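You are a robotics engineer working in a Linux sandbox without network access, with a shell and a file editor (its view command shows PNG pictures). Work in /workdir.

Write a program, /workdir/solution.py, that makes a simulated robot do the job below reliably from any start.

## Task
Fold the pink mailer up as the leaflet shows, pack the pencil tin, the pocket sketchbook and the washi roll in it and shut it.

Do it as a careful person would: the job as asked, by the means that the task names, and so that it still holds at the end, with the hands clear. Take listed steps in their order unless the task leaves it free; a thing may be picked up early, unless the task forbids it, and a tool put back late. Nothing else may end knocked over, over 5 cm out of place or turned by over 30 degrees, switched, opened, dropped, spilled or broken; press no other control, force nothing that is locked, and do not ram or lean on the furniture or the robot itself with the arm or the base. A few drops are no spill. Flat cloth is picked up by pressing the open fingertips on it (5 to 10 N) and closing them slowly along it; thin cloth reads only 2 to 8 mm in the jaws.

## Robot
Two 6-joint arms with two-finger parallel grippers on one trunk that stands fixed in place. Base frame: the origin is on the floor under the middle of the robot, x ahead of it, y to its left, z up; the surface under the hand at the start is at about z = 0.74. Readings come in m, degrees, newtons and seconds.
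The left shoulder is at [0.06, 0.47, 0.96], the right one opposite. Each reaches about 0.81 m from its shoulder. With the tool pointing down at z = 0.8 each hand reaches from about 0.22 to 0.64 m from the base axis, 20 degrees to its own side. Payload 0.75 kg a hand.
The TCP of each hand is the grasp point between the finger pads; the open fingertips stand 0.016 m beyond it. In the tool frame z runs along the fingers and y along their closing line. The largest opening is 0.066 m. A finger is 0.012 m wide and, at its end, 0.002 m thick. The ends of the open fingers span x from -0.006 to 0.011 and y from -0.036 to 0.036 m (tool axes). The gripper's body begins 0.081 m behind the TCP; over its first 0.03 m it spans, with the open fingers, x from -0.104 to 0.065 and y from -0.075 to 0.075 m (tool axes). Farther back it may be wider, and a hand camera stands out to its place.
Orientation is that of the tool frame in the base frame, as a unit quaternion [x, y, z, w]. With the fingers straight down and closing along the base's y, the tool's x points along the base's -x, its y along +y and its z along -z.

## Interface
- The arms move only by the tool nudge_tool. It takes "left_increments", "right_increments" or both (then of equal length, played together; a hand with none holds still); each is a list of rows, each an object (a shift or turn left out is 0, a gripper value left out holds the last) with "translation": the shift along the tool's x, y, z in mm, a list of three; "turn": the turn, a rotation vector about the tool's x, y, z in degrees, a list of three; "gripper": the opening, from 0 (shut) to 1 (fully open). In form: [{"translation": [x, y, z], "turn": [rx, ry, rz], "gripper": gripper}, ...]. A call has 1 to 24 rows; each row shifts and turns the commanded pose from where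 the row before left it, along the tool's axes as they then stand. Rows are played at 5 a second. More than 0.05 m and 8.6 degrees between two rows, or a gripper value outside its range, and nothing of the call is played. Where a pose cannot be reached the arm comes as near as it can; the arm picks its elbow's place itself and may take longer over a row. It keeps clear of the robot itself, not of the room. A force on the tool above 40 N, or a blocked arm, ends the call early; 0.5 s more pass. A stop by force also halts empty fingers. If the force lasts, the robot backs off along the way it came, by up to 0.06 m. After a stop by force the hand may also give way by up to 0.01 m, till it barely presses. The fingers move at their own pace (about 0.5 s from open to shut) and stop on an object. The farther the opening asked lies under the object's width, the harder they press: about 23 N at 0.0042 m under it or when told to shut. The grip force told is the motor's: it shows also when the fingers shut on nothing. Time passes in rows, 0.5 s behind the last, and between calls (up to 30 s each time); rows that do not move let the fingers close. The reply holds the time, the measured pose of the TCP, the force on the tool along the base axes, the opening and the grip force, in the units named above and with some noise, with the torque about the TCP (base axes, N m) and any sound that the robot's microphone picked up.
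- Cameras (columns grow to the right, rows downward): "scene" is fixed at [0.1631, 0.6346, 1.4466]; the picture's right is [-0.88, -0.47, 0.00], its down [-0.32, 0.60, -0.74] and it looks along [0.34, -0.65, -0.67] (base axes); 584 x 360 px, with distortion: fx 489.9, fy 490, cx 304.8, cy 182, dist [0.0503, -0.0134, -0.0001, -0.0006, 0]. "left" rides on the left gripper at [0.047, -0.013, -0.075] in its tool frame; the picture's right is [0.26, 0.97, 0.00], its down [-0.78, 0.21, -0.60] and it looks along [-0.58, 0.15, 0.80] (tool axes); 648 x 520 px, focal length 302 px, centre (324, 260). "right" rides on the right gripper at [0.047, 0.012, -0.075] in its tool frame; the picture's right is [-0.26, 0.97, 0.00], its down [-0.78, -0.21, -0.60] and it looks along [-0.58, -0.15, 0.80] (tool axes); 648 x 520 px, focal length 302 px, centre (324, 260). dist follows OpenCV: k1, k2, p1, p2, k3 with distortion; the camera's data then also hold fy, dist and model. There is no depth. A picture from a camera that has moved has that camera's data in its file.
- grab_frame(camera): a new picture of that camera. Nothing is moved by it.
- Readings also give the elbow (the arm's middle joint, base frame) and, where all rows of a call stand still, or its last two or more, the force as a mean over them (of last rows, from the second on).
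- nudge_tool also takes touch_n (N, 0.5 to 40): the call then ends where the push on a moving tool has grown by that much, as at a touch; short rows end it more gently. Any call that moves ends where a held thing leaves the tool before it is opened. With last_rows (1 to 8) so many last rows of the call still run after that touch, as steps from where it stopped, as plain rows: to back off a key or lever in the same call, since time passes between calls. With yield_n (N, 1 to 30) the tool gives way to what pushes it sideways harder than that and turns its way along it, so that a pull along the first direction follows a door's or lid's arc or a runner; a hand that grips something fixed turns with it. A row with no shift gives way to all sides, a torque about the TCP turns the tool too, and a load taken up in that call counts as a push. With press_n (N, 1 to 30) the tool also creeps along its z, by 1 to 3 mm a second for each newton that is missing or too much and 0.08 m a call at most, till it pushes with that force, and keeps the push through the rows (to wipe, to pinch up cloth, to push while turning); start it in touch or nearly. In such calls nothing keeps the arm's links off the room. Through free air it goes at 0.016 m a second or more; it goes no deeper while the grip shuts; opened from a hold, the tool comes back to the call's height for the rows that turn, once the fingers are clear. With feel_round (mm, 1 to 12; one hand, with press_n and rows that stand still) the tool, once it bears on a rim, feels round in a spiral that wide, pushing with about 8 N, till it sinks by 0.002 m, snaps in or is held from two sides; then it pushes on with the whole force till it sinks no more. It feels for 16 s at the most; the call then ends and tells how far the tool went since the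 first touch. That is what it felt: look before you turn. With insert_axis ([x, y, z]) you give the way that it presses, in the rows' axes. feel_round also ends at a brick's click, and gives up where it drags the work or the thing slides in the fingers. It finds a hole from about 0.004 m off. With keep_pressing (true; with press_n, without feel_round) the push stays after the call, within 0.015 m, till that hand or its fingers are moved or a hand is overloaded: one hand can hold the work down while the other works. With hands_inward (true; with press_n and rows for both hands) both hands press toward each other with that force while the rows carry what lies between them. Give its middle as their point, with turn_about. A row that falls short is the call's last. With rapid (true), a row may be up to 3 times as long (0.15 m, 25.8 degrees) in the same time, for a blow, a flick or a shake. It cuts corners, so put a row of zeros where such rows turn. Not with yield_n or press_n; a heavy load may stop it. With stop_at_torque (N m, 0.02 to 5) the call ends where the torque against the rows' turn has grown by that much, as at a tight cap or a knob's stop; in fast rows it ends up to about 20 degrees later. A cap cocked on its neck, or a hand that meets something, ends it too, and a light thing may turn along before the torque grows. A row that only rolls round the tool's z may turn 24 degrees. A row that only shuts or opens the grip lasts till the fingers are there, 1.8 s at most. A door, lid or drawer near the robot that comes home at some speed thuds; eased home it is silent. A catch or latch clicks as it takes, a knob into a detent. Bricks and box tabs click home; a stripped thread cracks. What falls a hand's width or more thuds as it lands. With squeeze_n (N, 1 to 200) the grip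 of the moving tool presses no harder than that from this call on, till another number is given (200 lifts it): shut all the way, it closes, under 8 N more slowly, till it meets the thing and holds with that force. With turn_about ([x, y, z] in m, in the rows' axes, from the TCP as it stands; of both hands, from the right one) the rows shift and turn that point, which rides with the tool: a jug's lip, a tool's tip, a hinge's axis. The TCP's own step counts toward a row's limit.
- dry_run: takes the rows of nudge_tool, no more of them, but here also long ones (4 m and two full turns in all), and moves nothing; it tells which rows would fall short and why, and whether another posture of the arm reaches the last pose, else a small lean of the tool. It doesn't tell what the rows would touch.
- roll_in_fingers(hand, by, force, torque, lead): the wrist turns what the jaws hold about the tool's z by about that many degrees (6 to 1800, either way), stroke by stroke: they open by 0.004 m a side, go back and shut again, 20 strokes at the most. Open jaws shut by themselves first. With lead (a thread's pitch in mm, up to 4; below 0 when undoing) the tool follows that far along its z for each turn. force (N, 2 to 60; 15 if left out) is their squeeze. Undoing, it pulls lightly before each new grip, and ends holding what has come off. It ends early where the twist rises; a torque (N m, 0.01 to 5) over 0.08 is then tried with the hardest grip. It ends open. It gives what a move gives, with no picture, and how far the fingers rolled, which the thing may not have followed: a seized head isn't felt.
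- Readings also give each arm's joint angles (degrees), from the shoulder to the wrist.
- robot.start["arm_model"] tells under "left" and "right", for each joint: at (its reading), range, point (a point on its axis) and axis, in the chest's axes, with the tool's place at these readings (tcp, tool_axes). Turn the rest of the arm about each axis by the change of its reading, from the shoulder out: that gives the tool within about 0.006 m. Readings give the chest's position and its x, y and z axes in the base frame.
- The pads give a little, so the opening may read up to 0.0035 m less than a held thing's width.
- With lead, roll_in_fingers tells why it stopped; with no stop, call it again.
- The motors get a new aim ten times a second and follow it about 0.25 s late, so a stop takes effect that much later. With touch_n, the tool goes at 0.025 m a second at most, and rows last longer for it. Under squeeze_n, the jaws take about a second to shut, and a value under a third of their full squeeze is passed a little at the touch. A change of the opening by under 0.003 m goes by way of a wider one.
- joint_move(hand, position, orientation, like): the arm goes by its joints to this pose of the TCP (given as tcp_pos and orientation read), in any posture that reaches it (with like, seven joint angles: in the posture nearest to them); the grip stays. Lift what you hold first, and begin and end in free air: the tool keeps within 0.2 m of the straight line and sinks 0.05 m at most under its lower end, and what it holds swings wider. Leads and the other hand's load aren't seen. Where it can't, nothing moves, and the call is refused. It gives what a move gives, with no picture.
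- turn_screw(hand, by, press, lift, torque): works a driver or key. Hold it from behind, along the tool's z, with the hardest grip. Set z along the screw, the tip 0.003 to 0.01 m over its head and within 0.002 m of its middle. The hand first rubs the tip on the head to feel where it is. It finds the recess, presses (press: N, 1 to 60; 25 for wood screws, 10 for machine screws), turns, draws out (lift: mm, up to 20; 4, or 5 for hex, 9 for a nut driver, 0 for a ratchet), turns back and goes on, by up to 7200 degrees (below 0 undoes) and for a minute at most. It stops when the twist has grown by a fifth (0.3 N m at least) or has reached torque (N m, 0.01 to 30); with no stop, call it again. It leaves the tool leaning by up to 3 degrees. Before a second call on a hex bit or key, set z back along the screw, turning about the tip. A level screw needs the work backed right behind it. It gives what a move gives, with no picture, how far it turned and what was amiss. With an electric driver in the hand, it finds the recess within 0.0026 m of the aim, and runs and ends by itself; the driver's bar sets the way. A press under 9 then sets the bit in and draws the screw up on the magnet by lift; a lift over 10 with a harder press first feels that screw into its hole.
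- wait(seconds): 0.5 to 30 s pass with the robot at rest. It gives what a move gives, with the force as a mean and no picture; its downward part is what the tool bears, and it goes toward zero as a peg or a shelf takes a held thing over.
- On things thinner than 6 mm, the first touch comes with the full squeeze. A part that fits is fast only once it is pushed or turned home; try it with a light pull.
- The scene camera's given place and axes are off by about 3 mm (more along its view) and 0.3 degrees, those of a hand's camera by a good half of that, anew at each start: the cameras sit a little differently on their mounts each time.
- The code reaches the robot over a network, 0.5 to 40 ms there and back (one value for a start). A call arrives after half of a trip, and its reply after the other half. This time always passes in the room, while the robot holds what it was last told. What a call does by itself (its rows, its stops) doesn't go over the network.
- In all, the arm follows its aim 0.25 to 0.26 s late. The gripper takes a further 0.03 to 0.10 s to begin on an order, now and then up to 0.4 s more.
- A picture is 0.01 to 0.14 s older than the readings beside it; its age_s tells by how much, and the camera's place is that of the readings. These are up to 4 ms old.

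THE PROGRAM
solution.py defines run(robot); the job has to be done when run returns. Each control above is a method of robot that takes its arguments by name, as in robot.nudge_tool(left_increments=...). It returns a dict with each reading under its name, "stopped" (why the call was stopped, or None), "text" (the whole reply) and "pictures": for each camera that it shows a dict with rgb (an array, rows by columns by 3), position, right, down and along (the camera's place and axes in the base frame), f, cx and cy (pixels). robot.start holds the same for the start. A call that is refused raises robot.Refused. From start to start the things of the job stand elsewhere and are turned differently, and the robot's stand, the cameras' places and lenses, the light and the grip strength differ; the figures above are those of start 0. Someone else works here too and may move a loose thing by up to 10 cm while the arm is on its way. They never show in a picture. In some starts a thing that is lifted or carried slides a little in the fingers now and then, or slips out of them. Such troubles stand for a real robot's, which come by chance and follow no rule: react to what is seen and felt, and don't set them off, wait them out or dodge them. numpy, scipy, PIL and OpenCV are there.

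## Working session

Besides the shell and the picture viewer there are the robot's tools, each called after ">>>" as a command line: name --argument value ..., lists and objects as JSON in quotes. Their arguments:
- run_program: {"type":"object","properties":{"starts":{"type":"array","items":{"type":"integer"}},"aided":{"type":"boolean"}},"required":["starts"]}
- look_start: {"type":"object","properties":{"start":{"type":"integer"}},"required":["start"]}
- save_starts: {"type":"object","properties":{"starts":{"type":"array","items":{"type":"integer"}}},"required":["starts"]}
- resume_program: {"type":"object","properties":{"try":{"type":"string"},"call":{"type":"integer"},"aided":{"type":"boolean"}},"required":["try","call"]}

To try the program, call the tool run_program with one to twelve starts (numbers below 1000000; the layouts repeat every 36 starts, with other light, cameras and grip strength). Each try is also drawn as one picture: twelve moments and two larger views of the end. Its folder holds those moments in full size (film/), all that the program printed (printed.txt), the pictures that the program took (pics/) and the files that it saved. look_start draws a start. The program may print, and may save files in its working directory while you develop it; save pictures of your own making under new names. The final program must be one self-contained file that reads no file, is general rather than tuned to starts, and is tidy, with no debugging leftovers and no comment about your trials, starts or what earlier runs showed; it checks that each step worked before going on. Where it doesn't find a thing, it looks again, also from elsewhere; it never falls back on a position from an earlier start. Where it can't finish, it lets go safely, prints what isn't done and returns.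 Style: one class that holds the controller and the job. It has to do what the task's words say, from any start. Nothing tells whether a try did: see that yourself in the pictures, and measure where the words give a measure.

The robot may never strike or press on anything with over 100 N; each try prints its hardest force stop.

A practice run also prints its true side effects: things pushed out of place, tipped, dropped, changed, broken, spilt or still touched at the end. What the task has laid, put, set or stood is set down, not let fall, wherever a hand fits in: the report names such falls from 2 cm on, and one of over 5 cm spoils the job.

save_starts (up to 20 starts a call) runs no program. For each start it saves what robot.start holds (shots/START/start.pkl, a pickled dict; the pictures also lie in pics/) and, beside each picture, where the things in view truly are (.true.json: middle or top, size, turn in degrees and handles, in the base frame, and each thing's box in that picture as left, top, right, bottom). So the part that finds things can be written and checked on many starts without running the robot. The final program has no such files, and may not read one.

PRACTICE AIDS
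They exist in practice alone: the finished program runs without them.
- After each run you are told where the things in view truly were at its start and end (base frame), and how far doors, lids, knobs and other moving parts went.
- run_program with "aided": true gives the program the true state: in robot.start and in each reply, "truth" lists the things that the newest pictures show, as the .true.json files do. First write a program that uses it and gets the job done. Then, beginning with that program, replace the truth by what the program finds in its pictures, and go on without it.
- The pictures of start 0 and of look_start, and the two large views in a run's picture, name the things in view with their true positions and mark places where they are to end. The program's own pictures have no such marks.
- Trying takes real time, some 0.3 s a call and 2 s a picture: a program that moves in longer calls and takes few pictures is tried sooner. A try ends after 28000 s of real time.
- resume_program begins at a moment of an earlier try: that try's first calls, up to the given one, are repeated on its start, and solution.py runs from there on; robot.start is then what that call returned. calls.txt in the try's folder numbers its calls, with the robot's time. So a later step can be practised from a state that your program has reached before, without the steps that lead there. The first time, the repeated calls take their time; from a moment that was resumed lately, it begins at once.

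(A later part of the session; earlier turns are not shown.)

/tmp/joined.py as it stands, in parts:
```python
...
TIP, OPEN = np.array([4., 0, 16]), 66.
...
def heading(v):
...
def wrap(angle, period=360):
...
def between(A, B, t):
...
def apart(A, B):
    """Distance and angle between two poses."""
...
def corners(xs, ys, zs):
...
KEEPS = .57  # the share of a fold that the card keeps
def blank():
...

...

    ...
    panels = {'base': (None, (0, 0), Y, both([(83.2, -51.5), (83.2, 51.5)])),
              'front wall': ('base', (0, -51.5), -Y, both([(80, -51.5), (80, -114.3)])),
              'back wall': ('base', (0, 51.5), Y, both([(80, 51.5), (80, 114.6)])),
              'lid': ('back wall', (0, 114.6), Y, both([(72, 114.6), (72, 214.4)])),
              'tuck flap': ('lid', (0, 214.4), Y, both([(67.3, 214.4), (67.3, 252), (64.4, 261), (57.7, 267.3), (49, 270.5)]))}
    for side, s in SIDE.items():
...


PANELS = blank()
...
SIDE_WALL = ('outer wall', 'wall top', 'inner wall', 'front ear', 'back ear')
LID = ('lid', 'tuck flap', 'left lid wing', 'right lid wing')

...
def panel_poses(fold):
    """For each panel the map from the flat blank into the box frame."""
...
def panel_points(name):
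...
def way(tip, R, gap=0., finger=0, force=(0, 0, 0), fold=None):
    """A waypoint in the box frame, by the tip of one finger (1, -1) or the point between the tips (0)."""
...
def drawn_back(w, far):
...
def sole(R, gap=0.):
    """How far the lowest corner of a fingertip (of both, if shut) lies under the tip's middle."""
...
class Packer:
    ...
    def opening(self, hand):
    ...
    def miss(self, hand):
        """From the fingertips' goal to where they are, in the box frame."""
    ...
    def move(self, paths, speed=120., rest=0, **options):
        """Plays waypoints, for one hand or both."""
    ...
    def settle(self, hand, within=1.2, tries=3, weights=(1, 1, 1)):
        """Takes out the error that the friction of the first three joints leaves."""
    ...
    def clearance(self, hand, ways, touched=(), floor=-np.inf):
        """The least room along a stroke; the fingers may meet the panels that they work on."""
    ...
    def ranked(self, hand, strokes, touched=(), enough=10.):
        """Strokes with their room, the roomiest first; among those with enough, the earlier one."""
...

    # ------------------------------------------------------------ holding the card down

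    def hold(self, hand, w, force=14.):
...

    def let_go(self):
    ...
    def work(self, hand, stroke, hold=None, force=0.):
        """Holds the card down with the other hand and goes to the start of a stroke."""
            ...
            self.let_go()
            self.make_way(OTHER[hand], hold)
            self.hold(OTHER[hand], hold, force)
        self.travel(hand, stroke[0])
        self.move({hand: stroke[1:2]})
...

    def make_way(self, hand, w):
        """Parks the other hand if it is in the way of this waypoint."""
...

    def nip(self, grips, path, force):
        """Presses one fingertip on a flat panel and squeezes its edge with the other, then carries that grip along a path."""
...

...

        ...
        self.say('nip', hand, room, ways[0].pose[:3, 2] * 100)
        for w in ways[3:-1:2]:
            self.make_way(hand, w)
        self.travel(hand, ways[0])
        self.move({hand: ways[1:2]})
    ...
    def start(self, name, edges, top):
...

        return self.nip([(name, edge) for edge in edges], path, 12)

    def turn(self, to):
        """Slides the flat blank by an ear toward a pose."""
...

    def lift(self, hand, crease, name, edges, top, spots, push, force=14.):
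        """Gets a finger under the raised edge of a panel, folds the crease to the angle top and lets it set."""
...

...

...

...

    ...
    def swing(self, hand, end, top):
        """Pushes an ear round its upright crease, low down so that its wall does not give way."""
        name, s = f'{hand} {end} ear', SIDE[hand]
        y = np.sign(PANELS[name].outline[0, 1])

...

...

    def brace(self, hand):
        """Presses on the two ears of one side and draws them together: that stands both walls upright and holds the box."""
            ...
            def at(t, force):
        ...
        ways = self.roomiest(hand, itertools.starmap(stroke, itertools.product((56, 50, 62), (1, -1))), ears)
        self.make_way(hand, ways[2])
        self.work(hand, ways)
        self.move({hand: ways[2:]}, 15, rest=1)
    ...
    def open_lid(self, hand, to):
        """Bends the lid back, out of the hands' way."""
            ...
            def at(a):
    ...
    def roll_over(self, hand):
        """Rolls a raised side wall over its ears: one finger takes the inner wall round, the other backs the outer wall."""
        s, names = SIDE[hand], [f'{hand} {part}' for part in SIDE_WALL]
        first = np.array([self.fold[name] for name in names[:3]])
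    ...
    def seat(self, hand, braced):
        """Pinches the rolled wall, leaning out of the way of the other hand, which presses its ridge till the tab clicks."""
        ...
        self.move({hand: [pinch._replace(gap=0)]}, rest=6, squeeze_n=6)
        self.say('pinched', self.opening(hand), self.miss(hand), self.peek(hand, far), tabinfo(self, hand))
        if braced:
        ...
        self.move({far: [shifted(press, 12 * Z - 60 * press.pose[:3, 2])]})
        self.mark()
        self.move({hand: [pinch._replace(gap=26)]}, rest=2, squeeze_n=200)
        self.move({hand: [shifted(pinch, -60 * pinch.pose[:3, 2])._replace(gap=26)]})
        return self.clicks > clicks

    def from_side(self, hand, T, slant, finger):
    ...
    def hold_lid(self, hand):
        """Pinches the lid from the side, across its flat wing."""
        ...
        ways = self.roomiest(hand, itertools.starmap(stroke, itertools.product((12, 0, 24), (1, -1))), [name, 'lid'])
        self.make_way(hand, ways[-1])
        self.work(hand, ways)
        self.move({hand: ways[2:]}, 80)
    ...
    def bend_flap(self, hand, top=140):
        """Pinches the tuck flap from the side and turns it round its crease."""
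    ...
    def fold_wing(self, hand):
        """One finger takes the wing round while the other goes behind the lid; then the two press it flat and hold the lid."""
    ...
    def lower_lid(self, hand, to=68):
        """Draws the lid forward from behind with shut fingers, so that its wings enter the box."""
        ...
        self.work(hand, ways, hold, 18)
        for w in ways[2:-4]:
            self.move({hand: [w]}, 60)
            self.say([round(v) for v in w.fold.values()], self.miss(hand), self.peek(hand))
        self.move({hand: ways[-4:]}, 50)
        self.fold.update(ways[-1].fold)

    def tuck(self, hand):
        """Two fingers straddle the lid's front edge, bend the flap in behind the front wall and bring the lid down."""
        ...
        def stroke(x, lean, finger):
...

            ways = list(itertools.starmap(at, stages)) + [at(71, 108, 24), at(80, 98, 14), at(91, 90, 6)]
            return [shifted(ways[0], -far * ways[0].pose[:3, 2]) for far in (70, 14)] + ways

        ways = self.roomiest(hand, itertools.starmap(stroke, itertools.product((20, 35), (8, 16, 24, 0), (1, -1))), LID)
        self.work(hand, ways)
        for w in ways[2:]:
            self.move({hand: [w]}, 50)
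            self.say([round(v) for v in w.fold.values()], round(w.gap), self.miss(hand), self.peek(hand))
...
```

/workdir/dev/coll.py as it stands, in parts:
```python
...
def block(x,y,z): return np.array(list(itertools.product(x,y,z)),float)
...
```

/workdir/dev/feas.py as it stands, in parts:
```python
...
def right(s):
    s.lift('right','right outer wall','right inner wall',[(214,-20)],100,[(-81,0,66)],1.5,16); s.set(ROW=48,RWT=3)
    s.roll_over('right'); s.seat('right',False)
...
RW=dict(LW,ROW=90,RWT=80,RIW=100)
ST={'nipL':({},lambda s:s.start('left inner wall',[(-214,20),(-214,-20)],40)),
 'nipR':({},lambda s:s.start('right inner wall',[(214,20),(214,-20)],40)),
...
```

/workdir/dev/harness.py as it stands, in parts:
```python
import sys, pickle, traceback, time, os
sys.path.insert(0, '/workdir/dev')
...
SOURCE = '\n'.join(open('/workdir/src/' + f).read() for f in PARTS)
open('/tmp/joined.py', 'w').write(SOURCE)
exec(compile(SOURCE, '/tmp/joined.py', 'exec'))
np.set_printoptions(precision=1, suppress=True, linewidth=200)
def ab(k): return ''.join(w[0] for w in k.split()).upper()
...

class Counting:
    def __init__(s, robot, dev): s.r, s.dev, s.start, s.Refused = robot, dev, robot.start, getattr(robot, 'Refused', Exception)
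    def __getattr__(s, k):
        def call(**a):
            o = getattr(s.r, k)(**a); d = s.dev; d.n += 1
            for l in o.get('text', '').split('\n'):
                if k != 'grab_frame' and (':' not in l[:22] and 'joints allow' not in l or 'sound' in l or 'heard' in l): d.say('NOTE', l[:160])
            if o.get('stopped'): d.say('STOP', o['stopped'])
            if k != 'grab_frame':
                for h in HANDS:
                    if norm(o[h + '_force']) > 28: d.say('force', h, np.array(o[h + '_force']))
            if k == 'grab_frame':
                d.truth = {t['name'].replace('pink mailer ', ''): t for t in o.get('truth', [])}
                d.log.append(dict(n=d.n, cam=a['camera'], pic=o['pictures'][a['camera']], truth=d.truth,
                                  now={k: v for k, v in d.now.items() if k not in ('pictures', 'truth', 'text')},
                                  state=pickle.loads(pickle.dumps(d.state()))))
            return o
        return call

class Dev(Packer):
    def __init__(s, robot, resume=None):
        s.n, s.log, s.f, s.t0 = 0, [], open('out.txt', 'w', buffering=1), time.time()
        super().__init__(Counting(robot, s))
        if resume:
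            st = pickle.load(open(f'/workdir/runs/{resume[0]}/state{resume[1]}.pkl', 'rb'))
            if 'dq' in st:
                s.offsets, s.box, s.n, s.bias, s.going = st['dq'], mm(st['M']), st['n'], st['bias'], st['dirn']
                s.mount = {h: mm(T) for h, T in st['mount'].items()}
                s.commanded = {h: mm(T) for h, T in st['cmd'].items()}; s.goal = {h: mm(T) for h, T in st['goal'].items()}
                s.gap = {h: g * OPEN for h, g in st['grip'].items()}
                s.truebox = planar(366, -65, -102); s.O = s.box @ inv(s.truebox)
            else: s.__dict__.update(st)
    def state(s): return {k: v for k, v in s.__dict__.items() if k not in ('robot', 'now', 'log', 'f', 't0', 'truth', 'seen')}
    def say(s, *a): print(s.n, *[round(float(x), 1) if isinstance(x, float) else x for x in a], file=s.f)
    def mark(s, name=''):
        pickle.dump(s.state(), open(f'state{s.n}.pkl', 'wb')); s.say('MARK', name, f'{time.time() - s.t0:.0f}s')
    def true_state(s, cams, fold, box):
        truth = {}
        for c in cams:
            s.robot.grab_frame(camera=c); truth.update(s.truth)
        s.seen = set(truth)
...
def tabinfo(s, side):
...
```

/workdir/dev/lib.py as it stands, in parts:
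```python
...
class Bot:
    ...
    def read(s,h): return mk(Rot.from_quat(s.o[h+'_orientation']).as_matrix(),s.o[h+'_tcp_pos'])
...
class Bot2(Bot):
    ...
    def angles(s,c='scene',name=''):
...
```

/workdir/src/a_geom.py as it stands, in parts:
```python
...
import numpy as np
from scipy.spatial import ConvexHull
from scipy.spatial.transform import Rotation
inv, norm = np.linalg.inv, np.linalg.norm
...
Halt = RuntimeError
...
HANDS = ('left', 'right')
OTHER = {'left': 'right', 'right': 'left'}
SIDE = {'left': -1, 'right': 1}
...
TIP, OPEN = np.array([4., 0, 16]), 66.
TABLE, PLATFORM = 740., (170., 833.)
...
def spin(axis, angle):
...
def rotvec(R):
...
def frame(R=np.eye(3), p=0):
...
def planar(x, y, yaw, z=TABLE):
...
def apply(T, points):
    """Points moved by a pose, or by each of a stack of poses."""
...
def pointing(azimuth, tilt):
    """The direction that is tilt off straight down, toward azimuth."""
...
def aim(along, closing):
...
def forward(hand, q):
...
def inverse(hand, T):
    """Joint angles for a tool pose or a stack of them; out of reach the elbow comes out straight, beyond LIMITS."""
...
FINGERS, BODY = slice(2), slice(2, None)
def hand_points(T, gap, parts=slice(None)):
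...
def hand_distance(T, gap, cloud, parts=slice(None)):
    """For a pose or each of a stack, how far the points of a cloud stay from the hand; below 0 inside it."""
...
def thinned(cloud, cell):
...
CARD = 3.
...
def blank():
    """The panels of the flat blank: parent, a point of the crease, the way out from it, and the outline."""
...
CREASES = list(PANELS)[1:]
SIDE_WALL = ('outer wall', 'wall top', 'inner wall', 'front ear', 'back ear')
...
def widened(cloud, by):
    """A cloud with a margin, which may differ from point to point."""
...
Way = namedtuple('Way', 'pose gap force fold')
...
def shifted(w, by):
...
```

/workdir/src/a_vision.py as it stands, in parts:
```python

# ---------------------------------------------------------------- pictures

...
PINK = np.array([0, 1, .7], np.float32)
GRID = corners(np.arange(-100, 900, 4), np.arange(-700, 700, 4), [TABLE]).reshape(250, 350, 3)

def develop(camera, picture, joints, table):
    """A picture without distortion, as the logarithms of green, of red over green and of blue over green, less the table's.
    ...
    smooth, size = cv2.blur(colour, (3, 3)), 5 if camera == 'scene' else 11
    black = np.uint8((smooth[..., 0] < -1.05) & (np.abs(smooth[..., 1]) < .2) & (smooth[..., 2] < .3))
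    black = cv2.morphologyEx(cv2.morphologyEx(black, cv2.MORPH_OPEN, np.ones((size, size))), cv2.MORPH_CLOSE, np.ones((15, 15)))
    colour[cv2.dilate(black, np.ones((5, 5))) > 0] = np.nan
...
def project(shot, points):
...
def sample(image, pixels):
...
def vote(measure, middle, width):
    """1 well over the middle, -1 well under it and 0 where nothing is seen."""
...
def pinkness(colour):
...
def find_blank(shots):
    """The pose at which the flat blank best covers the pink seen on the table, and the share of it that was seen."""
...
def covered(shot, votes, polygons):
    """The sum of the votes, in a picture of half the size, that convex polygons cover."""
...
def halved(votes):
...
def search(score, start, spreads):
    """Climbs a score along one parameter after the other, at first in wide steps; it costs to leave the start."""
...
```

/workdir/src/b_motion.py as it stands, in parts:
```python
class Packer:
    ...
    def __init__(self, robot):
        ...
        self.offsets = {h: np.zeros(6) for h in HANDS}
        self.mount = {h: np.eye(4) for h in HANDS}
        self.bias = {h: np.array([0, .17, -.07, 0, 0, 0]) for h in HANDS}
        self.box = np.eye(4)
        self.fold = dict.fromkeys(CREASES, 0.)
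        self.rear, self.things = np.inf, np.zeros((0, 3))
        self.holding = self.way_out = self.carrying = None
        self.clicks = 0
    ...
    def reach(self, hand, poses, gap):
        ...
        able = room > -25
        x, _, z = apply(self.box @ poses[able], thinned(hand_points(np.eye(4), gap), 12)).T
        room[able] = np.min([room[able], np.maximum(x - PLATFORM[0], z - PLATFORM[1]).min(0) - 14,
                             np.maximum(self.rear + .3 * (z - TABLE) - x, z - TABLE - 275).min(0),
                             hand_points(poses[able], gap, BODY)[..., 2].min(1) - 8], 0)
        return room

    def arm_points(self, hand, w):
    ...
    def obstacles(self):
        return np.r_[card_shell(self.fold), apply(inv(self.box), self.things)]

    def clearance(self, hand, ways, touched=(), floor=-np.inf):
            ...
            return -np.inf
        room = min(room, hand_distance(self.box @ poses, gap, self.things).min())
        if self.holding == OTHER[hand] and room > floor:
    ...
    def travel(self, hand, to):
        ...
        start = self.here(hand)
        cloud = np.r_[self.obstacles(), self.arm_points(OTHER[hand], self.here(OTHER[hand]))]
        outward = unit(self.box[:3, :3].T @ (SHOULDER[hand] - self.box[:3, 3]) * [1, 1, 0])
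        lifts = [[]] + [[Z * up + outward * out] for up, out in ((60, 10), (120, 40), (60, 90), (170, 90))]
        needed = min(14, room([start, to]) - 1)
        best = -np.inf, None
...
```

```bash
cd /workdir; cp -r src src_0430; python - <<'EOF'
import re
p='src/a_vision.py'; s=open(p).read()
s=s.replace("""    black = np.uint8((smooth[..., 0] < -1.05) & (np.abs(smooth[..., 1]) < .2) & (smooth[..., 2] < .3))
""","""    light, redder, bluer = smooth.transpose(2, 0, 1)
    black = np.uint8((light < -1.05) & (np.abs(redder) < .2) & (bluer < .3) | (light + np.maximum(redder, bluer).clip(0) < -1.7))
""")
s=s.replace("""GRID = corners""","""CAMERAS = ('scene', *HANDS)
GRID = corners""")
s+='''

def find_table_edge(shots, near):
    """The way from the table's front edge to its back, and how far along that way the edge lies."""
    colours = [sample(shot.colour, project(shot, GRID)) for shot in shots]
    votes = sum(vote(-norm(colour * [.1, 1, 1], axis=2), -.11, .03) * (pinkness(colour) < 0) for colour in colours)
    close = norm(GRID - near, axis=2) < 400
    votes, points, best = np.clip(votes, -1, 1)[close], GRID[close] - near, (-np.inf,)
    for angle in range(-60, 61, 2):
        ahead = spin(Z, angle) @ X
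        counts = np.histogram(points @ ahead, 60, (-240, 0), weights=votes)[0]
        steps = np.correlate(counts, np.repeat([-1, 1], 8))
        best = max(best, (steps.max(), angle, near @ ahead - 208 + 4 * steps.argmax()))
    return spin(Z, best[1]) @ X, best[2]


# ---------------------------------------------------------------- the things to pack

Thing = namedtuple('Thing', 'size spot has_colour')  # the jaws close across the first measure; the spot is in the box
THINGS = {'pencil tin': Thing((34, 72, 16), (-29, 0), lambda red, blue: (blue - red > .5) & (blue > .25)),
          'pocket sketchbook': Thing((50, 38, 17), (21, 27), lambda red, blue: (red < -.12) & (blue < .05)),
          'washi roll': Thing((44, 44, 16), (21, -18), lambda red, blue: (red > .45) & (blue < -.45) & (red - blue > 1.15))}
Place = namedtuple('Place', 'pose size')
TRAY, TRAY_FLOOR = (140, 240, 10), 6


def outline_points(place):
    """Points round the top of a block."""
    ring = np.array([(-1, -1, 2), (1, -1, 2), (1, 1, 2), (-1, 1, 2), (-1, -1, 2)]) * place.size / 2
    return apply(place.pose, np.concatenate([np.linspace(a, b, int(norm(a - b) / 8) + 2) for a, b in zip(ring, ring[1:])]))


def beyond(place, points):
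    """How far points lie outside a block, seen from above."""
    return (np.abs((points - place.pose[:3, 3]) @ place.pose[:3, :2]) - np.array(place.size[:2]) / 2).max(-1)


def on_level(shot, pixels, z):
    rays = np.c_[pixels, np.ones(len(pixels))] @ inv(shot.lens).T @ shot.pose[:3, :3].T
    return shot.pose[:3, 3] + rays * (z - shot.pose[2, 3]) / np.minimum(rays[:, 2:], -.1)


def find_thing(shot, name, floor):
    """The patch of a thing's colour that is most like one of its faces: the misfit, and the thing's place."""
    light, red, blue = cv2.blur(shot.colour, (3, 3)).transpose(2, 0, 1)
    (a, b, c), _, has_colour = THINGS[name]
    mask, best = has_colour(red, blue), (np.inf, None)
    count, labels, stats, _ = cv2.connectedComponentsWithStats(cv2.morphologyEx(np.uint8(mask), cv2.MORPH_CLOSE, np.ones((9, 9))))
    for label in 1 + np.flatnonzero(stats[1:, 4] > 30):
        patch = mask & (labels == label)
        pixels = np.argwhere(patch & (light > np.percentile(light[patch], 60) - .4))[:, ::-1]
        level = floor(on_level(shot, pixels, TABLE + c).mean(0))
        for size, unlikely in ((a, b, c), 0), ((c, b, a), 4), ((c, a, b), 6):
            middle, sides, yaw = cv2.minAreaRect(np.float32(on_level(shot, pixels, level + size[2])[:, :2]))
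            for turn, seen in (0, sides), (90, sides[::-1]):
                misfit = np.abs(np.subtract(seen, size[:2])).sum() + unlikely
                if misfit < best[0] and norm(np.subtract(middle, (400, 0))) < 600:
                    best = misfit, Place(planar(*middle, yaw + turn, level), size)
    return best


def find_tray(shots, middle):
    """The wooden tray round a point."""
    votes = [halved(vote(shot.colour @ np.float32([0, 1, -1]), .2, .06) * (pinkness(shot.colour) < 0) - (pinkness(shot.colour) > 0))
             for shot in shots]

    def tray(x):
        return Place(planar(*middle[:2] + x[1:], x[0]), TRAY)

    def score(x):
        return sum(covered(shot, own, [outline_points(tray(x))]) for shot, own in zip(shots, votes)) / 15

    return tray(search(score, np.zeros(3), np.array([45, 20, 20])))
'''
open(p,'w').write(s)

p='src/b_motion.py'; s=open(p).read()
s=s.replace("""        self.mount = {h: np.eye(4) for h in HANDS}
""","""        self.mount = {camera: np.eye(4) for camera in CAMERAS}
        self.table_colour = {camera: np.array([5.2, 0, -.09]) for camera in CAMERAS}
""")
s=s.replace("""        self.rear, self.things = np.inf, np.zeros((0, 3))
""","""        self.ahead, self.front, self.rear = X, -np.inf, np.inf
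        self.tray, self.places, self.packed, self.latched = None, {}, [], []
""")
s=s.replace("""        x, _, z = apply(self.box @ poses[able], thinned(hand_points(np.eye(4), gap), 12)).T
        room[able] = np.min([room[able], np.maximum(x - PLATFORM[0], z - PLATFORM[1]).min(0) - 14,
                             np.maximum(self.rear + .3 * (z - TABLE) - x, z - TABLE - 275).min(0),
                             hand_points(poses[able], gap, BODY)[..., 2].min(1) - 8], 0)
        return room
""","""        points = apply(self.box @ poses[able], thinned(hand_points(np.eye(4), gap), 12))
        room[able] = np.min([room[able], (points[..., ::2] - PLATFORM).max(2).min(1) - 14, self.from_leaflet(points).min(1),
                             hand_points(poses[able], gap, BODY)[..., 2].min(1) - 8], 0)
        return room

    def from_leaflet(self, points):
        height = points[..., 2] - TABLE
        return np.maximum(self.rear + .3 * height - points @ self.ahead, height - 275)

    def things(self):
        \"\"\"Points of the tray and of what lies outside the box, in the box frame.\"\"\"
        places = [self.tray] + [place for name, place in self.places.items() if name not in (*self.packed, self.carrying)]
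        return apply(inv(self.box), np.concatenate([np.zeros((0, 3))] + [outline_points(place) for place in places if place]))
""")
s=s.replace("apply(inv(self.box), self.things)","self.things()")
s=s.replace("hand_distance(self.box @ poses, gap, self.things).min()","hand_distance(poses, gap, self.things()).min()")
s=s.replace("""        cloud = np.r_[self.obstacles(), self.arm_points(OTHER[hand], self.here(OTHER[hand]))]
""","""        cloud = np.r_[self.obstacles(), self.arm_points(OTHER[hand], self.here(OTHER[hand]))]
        if self.carrying:
            cloud = thinned(widened(cloud, 22), 9)
""")
open(p,'w').write(s)
EOF
cat > src/b_sight.py <<'EOF'

    # ------------------------------------------------------------ seeing

    def raw_shot(self, camera, picture=None):
        picture = picture or self.robot.grab_frame(camera=camera)['pictures'][camera]
        return develop(camera, picture, self.joints(camera) if camera in HANDS else None, self.table_colour[camera])

    def calibrated(self, shot):
        arm = self.correction(shot.camera, shot.joints, self.offsets[shot.camera]) if shot.camera in HANDS else np.eye(4)
        return shot._replace(pose=arm @ shot.pose @ self.mount[shot.camera])

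    def shot(self, camera):
        return self.calibrated(self.raw_shot(camera))

    def viewpoints(self, hand, targets, azimuths, tilts, distances):
        """Free poses, in the order given, in which the hand's camera sees a target beyond the fingers, and their joint angles."""
        eye = self.eye[hand]
        ray = aim(eye[:3, :3] @ [0, -.42, 1], Y)
        poses = []
        for target, tilt, distance, azimuth, roll in itertools.product(targets, tilts, distances, azimuths, range(0, 360, 45)):
            R = aim(pointing(azimuth, tilt), spin(Z, roll) @ Y) @ ray.T
            poses.append(frame(R, target - pointing(azimuth, tilt) * distance - R @ eye[:3, 3]))
        poses = np.array(poses)
        poses = poses[self.reach(hand, poses, OPEN) > 7]
        return poses, inverse(hand, self.box @ poses)

    def view(self, hand, target, azimuths, tilts, distances):
        """Takes the hand's camera to where it sees a point of the box frame."""
        poses, q = self.viewpoints(hand, [target], azimuths, tilts, distances)
        cloud = thinned(self.obstacles(), 14)
        if self.holding:
            cloud = np.r_[cloud, self.arm_points(self.holding, self.here(self.holding))]
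        effort = np.abs(q - self.joints(hand)).max(1) + np.abs(q[:, 5]) / 3 + np.arange(len(q))
        for pose in poses[effort.argsort()]:
            if hand_distance(pose, OPEN, cloud) > 22:
                w = Way(pose, OPEN, np.zeros(3), {})
                self.make_way(hand, [w])
                return self.travel(hand, w)
        self.travel(hand, self.parked(hand))

    def find_mailer(self):
        shots = [self.raw_shot(camera, self.now['pictures'][camera]) for camera in CAMERAS]
        self.eye = {shot.camera: inv(self.reading(shot.camera)) @ shot.pose for shot in shots[1:]}
        for aside in None, 0, -120:
            if aside is not None:
                for hand in HANDS:
                    self.travel(hand, shifted(self.parked(hand), Y * aside * -SIDE[hand]))
                shots = list(map(self.raw_shot, CAMERAS))
            share, box = find_blank(shots)
            if share > .7:
                self.box = box
                self.rear = apply(box, EDGE_POINT)[:, 0].max()
                return
        raise Halt('the flat mailer was not found')

    def measure(self, camera):
        """A picture of the flat blank, and the camera's true pose from it if the blank's edges fit."""
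        shot, still = self.raw_shot(camera), np.full(len(CREASES), 1e-3)
        seen, _ = fit_outline([shot], self.box, self.fold, np.r_[5, 25, 25, still * 0])
        fit = fit_edges([shot._replace(pose=self.box @ inv(seen) @ shot.pose)], self.box, self.fold,
                        np.r_[still[:3], still, [4] * 3, [25] * 3], (24, 16, 10, 6, 4, 3, 3)[3 * (camera == 'scene'):])
        agree, in_view = sum(fit.found.values())
        self.say('measure', camera, agree, in_view)
        if agree < max(70, .7 * in_view):
            return []
        around = sample(shot.colour, project(fit.shots[0], apply(self.box, EDGE_POINT + EDGE_OUT * 18))[None])[0]
        table = np.median(around[around @ PINK < np.nanpercentile(around @ PINK, 40)], 0)
        self.table_colour[camera] += table
        spread = inv(fit.information[-6:, -6:]) + np.diag([.03] * 3 + [.2] * 3) ** 2
        return [(shot._replace(colour=shot.colour - table), fit.shots[0].pose, np.linalg.cholesky(inv(spread)).T)]

    def calibrate(self):
        """Looks at the flat blank from several postures and finds the errors of the joints' readings and of the cameras' places."""
        views = []
        for hand in HANDS:
            self.travel(OTHER[hand], self.parked(OTHER[hand]))
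            targets = [np.array([x, y, 0]) for x, y in ((0, 40), (-70, 0), (70, 0), (0, 130))]
            poses, q = self.viewpoints(hand, targets, range(0, 360, 40), (15, 32), (250, 300))
            scaled, good = q / [25, 25, 30, 50, 25, 120], 0
            novelty = 2 - norm(scaled - np.median(scaled, 0), axis=1)
            for number in range(8):
                best = novelty.argmax()
                novelty = np.minimum(novelty if number else np.inf, norm(scaled - scaled[best], axis=1))
                self.travel(hand, Way(poses[best], OPEN, np.zeros(3), {}))
                views += self.measure(hand)
                if sum(shot.camera == hand for shot, *_ in views) == 4:
                    break
            else:
                raise Halt(f'the {hand} camera does not see the mailer')
            self.travel(hand, self.parked(hand))
        views += self.measure('scene')
        start = self.box
        spreads = np.r_[[1.2, .3, .3, 2, 2, 2] * 2, .3, .3, .3, 3, 3, 5, [.17, .17, .17, 1.5, 1.5, 2] * 2, 5, 30, 30]

        def misfit(x):
            values = x * spreads
            self.offsets = dict(zip(HANDS, values[:12].reshape(2, 6)))
            self.mount = {camera: nudged(np.eye(4), step) for camera, step in zip(CAMERAS, values[12:30].reshape(3, 6))}
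            self.box = nudged(start, np.r_[0, 0, values[30:], 0])
            poses = [start @ inv(self.box) @ self.calibrated(shot).pose for shot, *_ in views]
            return np.concatenate([x] + [weight @ np.r_[rotvec(seen[:3, :3] @ T[:3, :3].T), seen[:3, 3] - T[:3, 3]]
                                         for T, (_, seen, weight) in zip(poses, views)])

        before = dict(self.offsets)
        chi = misfit(least_squares(misfit, np.zeros(len(spreads)), loss='soft_l1', f_scale=3, ftol=1e-4).x)
        self.say('calibrated', (chi ** 2).sum(), len(chi), *self.offsets.values())
        for hand in HANDS:
            self.goal[hand] = forward(hand, inverse(hand, self.goal[hand]) + self.offsets[hand] - before[hand])
        return [self.calibrated(shot) for shot, *_ in views]

    def survey(self, shots):
        """Finds the table's edge, the things and their tray; the leaflet stands somewhere behind the blank."""
        self.ahead, self.front = find_table_edge(shots, self.box[:3, 3])
        self.rear = (apply(self.box, EDGE_POINT) @ self.ahead).max() + 10
        for name in THINGS:
            shots.append(self.find(name, shots))
        middle = np.mean([place.pose[:3, 3] for place in self.places.values()], 0)
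        self.tray = find_tray(shots[-4:], middle)

    def floor(self, point):
        """The height of what a thing at this point lies on."""
        if beyond(Place(self.box, (150, 100)), point) < 0:
            return TABLE + CARD
        return TABLE + TRAY_FLOOR * (not self.tray or beyond(self.tray, point) < 8)

    def find(self, name, shots=(), hand='left'):
        """Finds a thing from straight above; it is sought where other pictures show its colour, then all over the table."""
        hints = sorted((find_thing(shot, name, self.floor) for shot in [*shots, self.shot('scene')]), key=lambda pair: pair[0])
        points = [place.pose[:3, 3] for misfit, place in hints[:1] if misfit < 25]
        points += [place.pose[:3, 3] for place in (self.places.get(name), self.tray) if place]
        points += [self.box[:3, 3]] + [np.array([x, y, TABLE]) for y in (300, 100, -100) for x in (330, 500)]
        for number in range(12):
            if not points:
                break
            point = points.pop(0)
            self.view(hand, apply(inv(self.box), point), (0, 90, 180, 270) if number % 2 else (45, 135, 225, 315), (6, 18, 30), (230, 280, 190))
            shot = self.shot(hand)
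            misfit, place = find_thing(shot, name, self.floor)
            self.say('find', name, misfit, place and place.pose[:3, 3], place and place.size)
            if misfit < 40 and norm(place.pose[:2, 3] - point[:2]) > 45:
                points.insert(0, place.pose[:3, 3])
            elif misfit < 12:
                self.places[name] = place
                return shot
        raise Halt(f'the {name} was not found')

    def look(self, *moved):
        """Measures where the mailer is and how far its creases are folded; the moved ones may be far off."""
        fixed = [f'{side} {part}' for side in self.latched for part in SIDE_WALL]
        creases = np.array([.3 if name in fixed else 16 if name in moved else 1.5 if abs(self.fold[name]) < 3 else 4 for name in CREASES])
        for azimuths in (25, 0, 50), (-20, 60, -45):
            for hand in HANDS:
                if hand != self.holding:
                    self.view(hand, np.array([0, 25, 40]), [90 + SIDE[hand] * (90 - a) for a in azimuths], (35, 44, 53, 25), (310, 360, 420))
            shots = list(map(self.shot, CAMERAS))
            box, fold = fit_outline(shots, self.box, self.fold, np.r_[4, 10, 10, creases * (creases > 3)])
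            play = [[.05] * 3 + [.3] * 3 if camera == 'scene' else [.4] * 3 + [2] * 3 if camera == self.holding else [.15] * 3 + [.7] * 3
                    for camera in CAMERAS]
            fit = fit_edges(shots, box, fold, np.r_[3, 8, 8, creases, np.ravel(play)], (8, 6, 4, 3, 3))
            agree, in_view = sum(fit.found.values())
            self.checked(fit, moved)
            self.box, self.fold = fit.box, fit.fold
            if agree > max(100, .5 * in_view):
                return
            creases = creases * 2
        raise Halt('the mailer is not seen as it should be')
EOF
sed -i 's/^from scipy.spatial import ConvexHull/from scipy.optimize import least_squares\nfrom scipy.spatial import ConvexHull/' src/a_geom.py
```

```text
(no output)
```

```bash
cd /workdir; python - <<'EOF'
import re
p='src/c_job.py'; s=open(p).read()
def rep(a,b,n=1):
    global s
    assert s.count(a)>=1,a
    s=s.replace(a,b)
def cut(a,b):
    global s
    i=s.index(a); j=s.index(b,i) if b else len(s); s=s[:i]+s[j:]
s=re.sub(r", self\.peek\([^()]*\)","",s); s=s.replace(", tabinfo(self, hand)","")
s="\n"+s.lstrip("\n")
rep("""            self.make_way(OTHER[hand], hold)
            self.hold(OTHER[hand], hold, force)
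""","""            self.make_way(OTHER[hand], [hold, drawn_back(hold, 75)])
            self.hold(OTHER[hand], hold, force)
        self.make_way(hand, stroke)
""")
cut("    def make_way(","    def nip(")
rep("""        for w in ways[3:-1:2]:
            self.make_way(hand, w)
""","""        self.make_way(hand, ways)
""")
rep("        self.make_way(hand, ways[2])\n","")
rep("        self.make_way(hand, ways[-1])\n","")
rep("""        return self.nip([(name, edge) for edge in edges], path, 12)
""","""        self.nip([(name, edge) for edge in edges], path, 12)
        self.fold[name] = top * KEEPS - 4
""")
cut("    def turn(","    def lift(")
rep("    def lift(",'''    def turn(self, path):
        """Slides the blank by a flat ear through these poses."""
        grips = [(f'{side} {end} ear', (127.1 * s, y)) for side, s in SIDE.items() for end, y in (('back', 77), ('front', -77))
                 if self.fold[f'{end} wall'] < 8]
        if self.nip(grips, lambda foot, axis: [(inv(self.box) @ T, 0) for T in path], 16):
            self.box = path[-1]

    def drag(self, path):
        """Slides the box by its raised front wall through these poses."""
        T = panel_poses(self.fold)['front wall']

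        def stroke(x, lean, finger):
            R = T[:3, :3] @ aim(spin(Z, lean) @ Y, Z * finger)
            grip = way(apply(T, [x, -92, CARD / 2]), R, 30)
            ways = [shifted(grip, -far * R[:, 2]) for far in (80, 36, 0)]
            carried = [grip._replace(pose=inv(self.box) @ pose @ grip.pose) for pose in path]
            return ways + carried + [shifted(carried[-1], -80 * carried[-1].pose[:3, 2])]

        strokes = list(itertools.starmap(stroke, itertools.product((28, -28), (0, 18, -18, 32, -32), (1, -1))))
        options = [(min(self.clearance(hand, ways[:3], ['front wall']), self.reach(hand, np.array([w.pose for w in ways]), 30).min(), 10), hand, ways)
                   for ways in strokes for hand in HANDS[::-1]]
        room, hand, ways = max(options, key=lambda option: option[0])
        if room < -4:
            raise Halt('the front wall is out of reach')
        self.work(hand, ways)
        self.move({hand: ways[2:3]}, 70)
        self.move({hand: [ways[2]._replace(gap=0)]}, rest=4)
        held = self.opening(hand) > .8
        self.say('drag', hand, room, self.opening(hand), self.miss(hand))
        self.move({hand: [w._replace(gap=0) for w in ways[3:-1]]}, 70, rest=1)
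        self.move({hand: ways[-2:-1]}, rest=2)
        self.move({hand: ways[-1:]})
        self.box = path[-1]

    def lift(''')
rep("        held = self.opening(hand) > .8\n","")
rep("""        self.mark()
        self.move({hand: [pinch._replace(gap=26)]}, rest=2, squeeze_n=200)
        self.move({hand: [shifted(pinch, -60 * pinch.pose[:3, 2])._replace(gap=26)]})
        return self.clicks > clicks
""","""        self.move({hand: [pinch._replace(gap=26)]}, rest=2, squeeze_n=200)
        self.move({hand: [shifted(pinch, -60 * pinch.pose[:3, 2])._replace(gap=26)]})
        self.fold.update(zip(names, (90, 82, 98, 90, 90) if self.clicks > clicks else (55, 45, 58)))
""")
rep("""        for w in ways[2:-4]:
            self.move({hand: [w]}, 60)
            self.say([round(v) for v in w.fold.values()], self.miss(hand))
        self.move({hand: ways[-4:]}, 50)
        self.fold.update(ways[-1].fold)
""","""        self.move({hand: ways[2:-4]}, 60, rest=1)
        self.say('lowered', self.miss(hand))
        self.move({hand: ways[-4:]}, 50)
        self.fold.update({'lid': 21., 'back wall': 90.})
""")
rep("""            ways = list(itertools.starmap(at, stages)) + [at(71, 108, 24), at(80, 98, 14), at(91, 90, 6)]
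            return [shifted(ways[0], -far * ways[0].pose[:3, 2]) for far in (70, 14)] + ways
""","""            ways = list(itertools.starmap(at, stages)) + [at(71, 108, 24), at(80, 98, 16), at(91, 90, 16)]
            return [drawn_back(ways[0], 65), shifted(ways[0], -14 * ways[0].pose[:3, 2]), *ways]
""")
cut("""        for w in ways[2:]:
            self.move({hand: [w]}, 50)""",None)
s+='''        self.move({hand: ways[2:]}, 40)
        self.press_shut(hand, ways[-1])

    def press_shut(self, hand, w):
        """With one fingertip on the lid and the other before the front wall, draws the walls upright so that the flap wedges."""
        closed = shifted(w, 9.5 * Y + 3 * Z)._replace(gap=40, force=-12 * Z)
        self.move({hand: [w._replace(force=-10 * Z)]}, 30, rest=1)
        self.say('on lid', self.miss(hand))
        self.move({hand: [closed]}, 8, rest=4, squeeze_n=8)
        self.say('shut', self.opening(hand), self.miss(hand))
        self.move({hand: [shifted(closed, 2 * Z)._replace(gap=56), shifted(closed, 14 * Z)._replace(gap=56)]}, 15, squeeze_n=200)
        self.move({hand: [drawn_back(closed, 70)._replace(gap=56)]})
        self.fold.update({'front wall': 90., 'back wall': 90., 'lid': 91., 'tuck flap': 88.})

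    # ------------------------------------------------------------ packing

    def pack(self, name):
        """Takes a thing from where it was seen and sets it down at its spot in the box."""
        hand, (pose, size) = 'left', self.places[name]
        here, there, gap = inv(self.box) @ pose, frame(p=[*THINGS[name].spot, CARD]), size[0] + 7
        turns = range(0, 360, 30 if size[0] == size[1] else 180)
        self.carrying = name

        def stroke(T, R, heights, gap):
            low = way(apply(T, Z * (3.5 + sole(R, OPEN))), T[:3, :3] @ R, gap)
            return [shifted(low, -far * low.pose[:3, 2]) for far in heights]

        options = []
        for tilt in 0, 10, -10, 20, -20, 30, -30:
            R = aim(pointing(90, tilt), X)
            picks = [stroke(here @ frame(spin(Z, turn)), R, (90, 28, 0), min(OPEN, gap + 15)) for turn in turns]
            puts = [stroke(there @ frame(spin(Z, turn)), R, (115, 28, 0), gap) for turn in (0, 180)]
            picks, puts = [self.ranked(hand, strokes, enough=6.)[:1] for strokes in (picks, puts)]
            options += [(min(pick[0], put[0]), pick[1], put[1]) for pick in picks for put in puts]
        self.carrying = None
        if not options:
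            raise Halt(f'the {name} is out of reach')
        room, pick, put = max(options, key=lambda option: option[0])
        self.say('pack', name, room, pick[0].pose[:3, 2] * 100, put[0].pose[:3, 2] * 100)
        self.make_way(hand, pick + put)
        self.travel(hand, pick[0])
        misfit, place = find_thing(self.shot(hand), name, self.floor)
        self.say('again', misfit, place and place.pose[:3, 3] - pose[:3, 3])
        if misfit > 30 or norm(place.pose[:3, 3] - pose[:3, 3]) > 8:
            raise Halt(f'the {name} has moved')
        self.move({hand: pick[1:2]})
        self.settle(hand, 1.5, 2)
        self.move({hand: pick[2:]}, 40)
        self.settle(hand, 1.5, 1, (0, 0, 1))
        self.move({hand: [pick[2]._replace(gap=0)]}, rest=5, squeeze_n=18)
        self.say('gripped', self.opening(hand), self.miss(hand))
        if abs(self.opening(hand) + 1.5 - size[0]) > 4:
            raise Halt(f'the {name} is not in the fingers')
        self.carrying, off = name, (self.miss(hand)[2] + .5) * Z
        self.move({hand: [shifted(pick[2], 30 * Z)._replace(gap=0), pick[0]._replace(gap=0)]}, 80)
        self.travel(hand, put[0]._replace(gap=0))
        self.move({hand: [put[1]._replace(gap=0)]}, 80)
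        self.settle(hand, 1.2, 3)
        self.move({hand: [shifted(put[2], off)._replace(gap=0, force=-2 * Z)]}, 30, rest=1)
        self.say('put', self.opening(hand), self.miss(hand))
        self.carrying, self.places[name] = None, Place(self.box @ there, size)
        self.move({hand: [shifted(put[2], off)]}, rest=3, squeeze_n=200)
        self.move({hand: put[1::-1]}, 60)
'''
open(p,'w').write(s)
p='src/b_motion.py'; s=open(p).read()
rep("""    # ------------------------------------------------------------ holding the card down
""",'''    def make_way(self, hand, ways):
        """Parks the other hand if it is free and in the way of these waypoints."""
        other = OTHER[hand]
        swept = np.concatenate([self.arm_points(hand, w) for w in ways])
        if other != self.holding and hand_distance(self.here(other).pose, self.gap[other], swept) < 39:
            self.travel(other, self.parked(other))

    def back_off(self):
        """Lets go of the card and takes both hands away from it."""
        self.carrying = None
        self.let_go()
        for hand in HANDS:
            w = self.here(hand)
            if hand_distance(w.pose, w.gap, self.obstacles()) < 12 or apply(w.pose, TIP)[2] < 40:
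                w = shifted(w, 0)._replace(gap=min(OPEN, self.opening(hand) + 14))
                self.move({hand: [w]}, rest=2, squeeze_n=200)
                self.move({hand: [drawn_back(w, 70)]}, 50)

    # ------------------------------------------------------------ holding the card down
''')
open(p,'w').write(s)
EOF
cat > src/d_steps.py <<'EOF'

    # ------------------------------------------------------------ the job

    def attempt(self, what, done, action, *moved, tries=3):
        """Acts, looks and acts again till a step is done; without what, the job goes on even if it is not."""
        trouble = 'it did not hold'
        for _ in range(tries):
            if done():
                return
            self.mark(what)
            try:
                action()
                self.let_go()
            except Halt as halt:
                trouble = halt
                self.say('TROUBLE', halt)
                self.back_off()
            self.look(*moved)
        if what and not done():
            raise Halt(f'{what}: {trouble}')

    def spot(self, wanted, fold):
        """The nearest pose, turned alike, at which the card lies on the table and keeps clear of the tray and the leaflet."""
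        poses, shifts = panel_poses(fold), corners(np.arange(-150, 101, 5), np.arange(-150, 151, 5), [0])
        card = apply(wanted, thinned(np.concatenate([apply(poses[name], panel_points(name)) for name in PANELS]), 12))
        base = apply(wanted, panel_points('base'))
        shifts = shifts[(shifts @ self.ahead < self.from_leaflet(card).min() - 12) & (shifts @ self.ahead > self.front + 5 - (base @ self.ahead).min())]
        for shift in shifts[norm(shifts, axis=1).argsort()]:
            if beyond(self.tray, card[card[:, 2] < TABLE + 35] + shift).min() > 14:
                return frame(p=shift) @ wanted
        return wanted

    def place(self, x, y, yaw=-90, fold=None):
        """Slides the mailer to where both arms can work on it, with room for the creases to go as far as fold."""
        to = self.spot(planar(x, y, yaw), {**self.fold, **(fold or {})})

        def slide():
            path = [self.spot(between(self.box, to, t), self.fold) for t in np.linspace(0, 1, 7)[1:-1]] + [to]
            for count in 6, 4, 2:
                try:
                    return (self.turn if self.fold['front wall'] < 40 else self.drag)(path[:count])
                except Halt as halt:
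                    if 'reach' not in str(halt) or count == 2:
                        raise

        self.say('place', to[:2, 3])
        self.attempt(None, lambda: np.less(apart(self.box, to), (9, 3.5)).all(), slide, tries=5)

    def fold_to(self, name, least, action, *moved):
        self.attempt(f'folding the {name}', lambda: self.fold[name] > least, action, name, *moved)

    def raise_walls(self):
        self.place(370, -110)
        for name, edges in (('left inner wall', [(-214, 20), (-214, -20)]), ('right inner wall', [(214, 20), (214, -20)]),
                            ('right lid wing', [(125.8, 174)])):
            self.fold_to(name, 11, lambda: self.start(name, edges, 40))
        self.fold_to('back wall', 40, lambda: self.lift(
            'right', 'back wall', 'right lid wing', [(103, 196.5)], 108, [(-20, 0), (-40, 0), (-60, 0), (-60, -25)], 1.5), 'lid')
        self.place(378, -110)
        self.fold_to('front wall', 11, lambda: self.start('front wall', [(40, -114.3), (-40, -114.3)], 40))
        self.fold_to('front wall', 65, lambda: self.lift(
            'right', 'front wall', 'front wall', [(24, -114.3), (44, -114.3), (62, -114.3)], 144, [(-25, 30), (-45, 30), (-60, 25)], 3, 22))
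        self.fold_to('back wall', 66, lambda: self.lift(
            'right', 'back wall', 'right lid wing', [(86, 202.7)], 150, [(-138, -10), (-138, 5)], 1., 20), 'lid')

    def fold_ears(self):
        for end, hand in itertools.product(('front', 'back'), HANDS):
            self.fold_to(f'{hand} {end} ear', 72, lambda: self.swing(hand, end, 165), f'{end} wall')

    def roll_wall(self, hand):
        s, first, (outer, top, inner, *ears) = SIDE[hand], not self.latched, [f'{hand} {part}' for part in SIDE_WALL]
        spots = [(-20 * s, 0), (-40 * s, 0), (0, 0)] if first else [(-81 * s, 0, 66)]

        def roll():
            if first:
                self.brace(OTHER[hand])
                if self.fold['lid'] > -30:
                    self.open_lid(hand, -100)
                self.look('lid', 'front wall', 'back wall')
            self.roll_over(hand)
            self.seat(hand, first)

        self.fold_to(outer, 35, lambda: self.lift(hand, outer, inner, [(214 * s, -20)], 100, spots, 1.5, 16), top, inner)
        if first:
            self.place(345, -50, fold={'back wall': 85, 'lid': -90})
        self.attempt(f'locking the {hand} wall', lambda: self.fold[outer] > 82 and self.fold[top] + self.fold[inner] > 160, roll, outer, top, inner)
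        self.fold.update(zip((outer, top, inner, *ears), (90, 82, 98, 90, 90)))
        self.latched.append(hand)
        self.place(340, 0)

    def is_packed(self, name):
        pose, size = self.places[name]
        return beyond(Place(self.box @ frame(p=3 * Y), (132, 94)), outline_points(self.places[name])).max() < 0

    def pack_things(self):
        for name in THINGS:
            self.mark(name)
            for _ in range(7):
                self.find(name)
                if self.is_packed(name):
                    break
                try:
                    self.pack(name)
                except Halt as halt:
                    self.say('TROUBLE', halt)
                    self.back_off()
            else:
                raise Halt(f'packing the {name}')
            self.packed.append(name)
        self.look()

    def fold_lid_flaps(self):
        def fold():
            self.hold_lid('left')
            if self.fold['tuck flap'] < 50:
                self.bend_flap('right')
            self.fold_wing('right')
            self.fold_wing('left')

        self.attempt('folding the lid\'s flaps', lambda: self.fold['tuck flap'] > 50 and min(self.fold[name] for name in LID[2:]) > 78, fold, *LID)

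    def shut(self):
        def close():
            self.lower_lid('right')
            self.look('lid')
            self.tuck('right')

        self.place(350, 0, -94)
        self.attempt('shutting the lid', lambda: self.fold['back wall'] + self.fold['lid'] > 175, close, 'lid', 'tuck flap', tries=1)

    def steps(self):
        return [('find the mailer and the things', self.prepare), ('raise the front and back walls', self.raise_walls),
                ('fold the ears in', self.fold_ears), ('roll the left wall over', lambda: self.roll_wall('left')),
                ('roll the right wall over', lambda: self.roll_wall('right')), ('pack the things', self.pack_things),
                ('fold the lid\'s wings and flap', self.fold_lid_flaps), ('shut the lid', self.shut)]

    def prepare(self):
        self.find_mailer()
        self.survey(self.calibrate())
EOF
python - <<'EOF'
p='/workdir/dev/harness.py'; s=open(p).read()
i=s.index('class Counting'); 
s=s[:i]+'''class Counting:
    def __init__(s, robot, dev): s.r, s.dev, s.start, s.Refused = robot, dev, robot.start, getattr(robot, 'Refused', Exception)
    def __getattr__(s, k):
        def call(**a):
            o = getattr(s.r, k)(**a); d = s.dev; d.n += 1
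            for l in o.get('text', '').split('\\n'):
                if k != 'grab_frame' and (':' not in l[:22] and 'joints allow' not in l or 'sound' in l or 'heard' in l): d.say('NOTE', l[:160])
            if o.get('stopped'): d.say('STOP', o['stopped'][:150])
            if k != 'grab_frame':
                for h in HANDS:
                    if norm(o[h + '_force']) > 34: d.say('force', h, np.array(o[h + '_force']))
            else:
                t = {t['name'].replace('pink mailer ', ''): t for t in o.get('truth', [])}
                d.truth = t if a['camera'] == 'scene' else {**d.truth, **t}
                pic = dict(o['pictures'][a['camera']]); pic['rgb'] = cv2.imencode('.png', pic['rgb'])[1]
                pickle.dump(dict(n=d.n, cam=a['camera'], pic=pic, truth=t, state=d.state(),
                                 now={k: v for k, v in d.now.items() if k not in ('pictures', 'truth', 'text')}), d.log); d.log.flush()
            return o
        return call

def true_state(truth, fold):
    fold = {**fold, **{k: t['now'] for k, t in truth.items() if k in CREASES}}
    m = truth.get('pink mailer')
    if not m: return fold, None
    A, B, yaw = [[0, 0]], [np.array(m['centre'][:2]) * 1000], m['yaw']
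    for k, t in truth.items():
        if k in CREASES and PANELS[k].parent == 'base':
            A.append(PANELS[k].hinge[:2]); B.append(np.array(t['pivot'][:2]) * 1000)
    A, B = np.array(A), np.array(B); a, b = A - A.mean(0), B - B.mean(0)
    if len(A) > 3: yaw += np.clip(wrap(np.degrees(np.arctan2((a[:, 0] * b[:, 1] - a[:, 1] * b[:, 0]).sum(), (a * b).sum())) - yaw), -.5, .5)
    return fold, planar(*(B.mean(0) - spin(Z, yaw)[:2, :2] @ A.mean(0)), yaw)

class Dev(Packer):
    def __init__(s, robot, resume=None):
        s.n, s.log, s.f, s.t0, s.truth, s.stage, s.O = 0, open('log.pkls', 'wb'), open('out.txt', 'w', buffering=1), time.time(), {}, 0, np.eye(4)
        super().__init__(Counting(robot, s))
        if resume: s.__dict__.update(pickle.load(open(glob.glob(f'/workdir/runs/{resume[0]}*')[0] + f'/state{resume[1]}.pkl', 'rb')))
    def state(s): return {k: v for k, v in s.__dict__.items() if k not in ('robot', 'now', 'log', 'f', 't0', 'truth', 'seen')}
    def say(s, *a): print(s.n, *[round(float(x), 1) if isinstance(x, float) else x for x in a], file=s.f)
    def mark(s, name=''):
        pickle.dump(s.state(), open(f'state{s.n}.pkl', 'wb')); s.say('MARK', name or '', f'{time.time() - s.t0:.0f}s cpu{time.process_time():.0f}')
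    def peek(s, *cams):
        s.truth = {}
        for c in cams or ['scene']: s.robot.grab_frame(camera=c)
        fold, box = true_state(s.truth, s.fold)
        D = inv(s.box) @ s.O @ box if box is not None else np.eye(4)
        return ' '.join(f'{ab(k)}={v:.0f}' for k, v in fold.items() if abs(v - s.fold[k]) > 1.4) + f' | {D[0, 3]:.0f} {D[1, 3]:.0f} {heading(D[:, 0]):.1f} t{s.truth.get("pink mailer", {}).get("tilt")}'
    def survey(s, shots):
        super().survey(shots)
        _, box = true_state({t['name'].replace('pink mailer ', ''): t for t in s.robot.start.get('truth', [])}, s.fold)
        if box is not None: s.O = s.box @ inv(box); s.say('frame', s.box[:2, 3] - box[:2, 3], heading(s.O[:, 0]))
        s.say('survey', heading(s.ahead), s.front, s.rear, s.tray.pose[:2, 3], heading(s.tray.pose[:, 0]))
    def checked(s, fit, moved):
        fold, box = true_state(s.truth, fit.fold)
        a, n = sum(fit.found.values()); D = inv(s.box) @ fit.box
        text = ' '.join(f'{ab(k)}={v:.0f}' + (f'(!{fold[k]:.0f})' if abs(v - fold[k]) > 3 else '') for k, v in fit.fold.items()
                        if k in moved or abs(v - s.fold[k]) > 3 or abs(v - fold[k]) > 3)
        if box is not None:
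            E = inv(s.O @ box) @ fit.box; text += f' err {E[0, 3]:.1f} {E[1, 3]:.1f} {heading(E[:, 0]):.1f}' + (f' TILT {s.truth["pink mailer"]["tilt"]}' if s.truth['pink mailer']['tilt'] > 1 else '')
        s.say('LOOK', f'{a:.0f}/{n:.0f} ({fit.box[0, 3]:.0f},{fit.box[1, 3]:.0f},{heading(fit.box[:, 0]):.0f}) d({D[0, 3]:.0f},{D[1, 3]:.0f},{heading(D[:, 0]):.0f})', text)
    def go(s, last=8):
        for s.stage, (name, step) in list(enumerate(s.steps()))[s.stage:last]:
            s.mark('STAGE ' + name); step()
        s.stage += 1; s.say('FINISHED')

def dev(resume=None, cls=None):
    def deco(f):
        def run(robot):
            d = (cls or Dev)(robot, resume)
            try: f(d)
            except Halt as e: d.say('HALT', e)
            except Exception: d.say('\\n'.join(l[:150] for l in traceback.format_exc().split('\\n') if '^^' not in l)[-700:])
            d.mark('end')
        return run
    return deco

def read_log(run):
    f, out = open(glob.glob(f'/workdir/runs/{run}*')[0] + '/log.pkls', 'rb'), []
    try:
        while True: out.append(pickle.load(f))
    except (EOFError, pickle.UnpicklingError): return out
def picture(e): return dict(e['pic'], rgb=cv2.imdecode(e['pic']['rgb'], 1))
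'''
s=s.replace("import sys, pickle, traceback, time, os","import sys, pickle, traceback, time, os, glob")
s=s.replace("open('/tmp/joined.py', 'w').write(SOURCE)","open(f'/tmp/joined{os.getpid()}.py', 'w').write(SOURCE); os.replace(f'/tmp/joined{os.getpid()}.py', '/tmp/joined.py')")
s=s.replace("np.set_printoptions","cv2.setNumThreads(1)\nnp.set_printoptions")
open(p,'w').write(s)
EOF
cat > solution.py <<'EOF'
import sys; sys.path.insert(0,'/workdir/dev')
from harness import *
run=dev()(lambda s: s.go())
EOF
cat > o <<'EOF'
#!/bin/bash
# o [run] : log without routine lines
d=$(ls -d /workdir/runs/${1}* | tail -1)
grep -v -E '^[0-9]+ (travel|tool|room|measure|nip|closed|plan|hold) ' $d/out.txt | sed 's/array//g; s/np.float64//g; s/  */ /g; s/\[ /[/g'
EOF
cd dev; python -c "import harness"; env | grep -i thread
```

```text
(no output)
```

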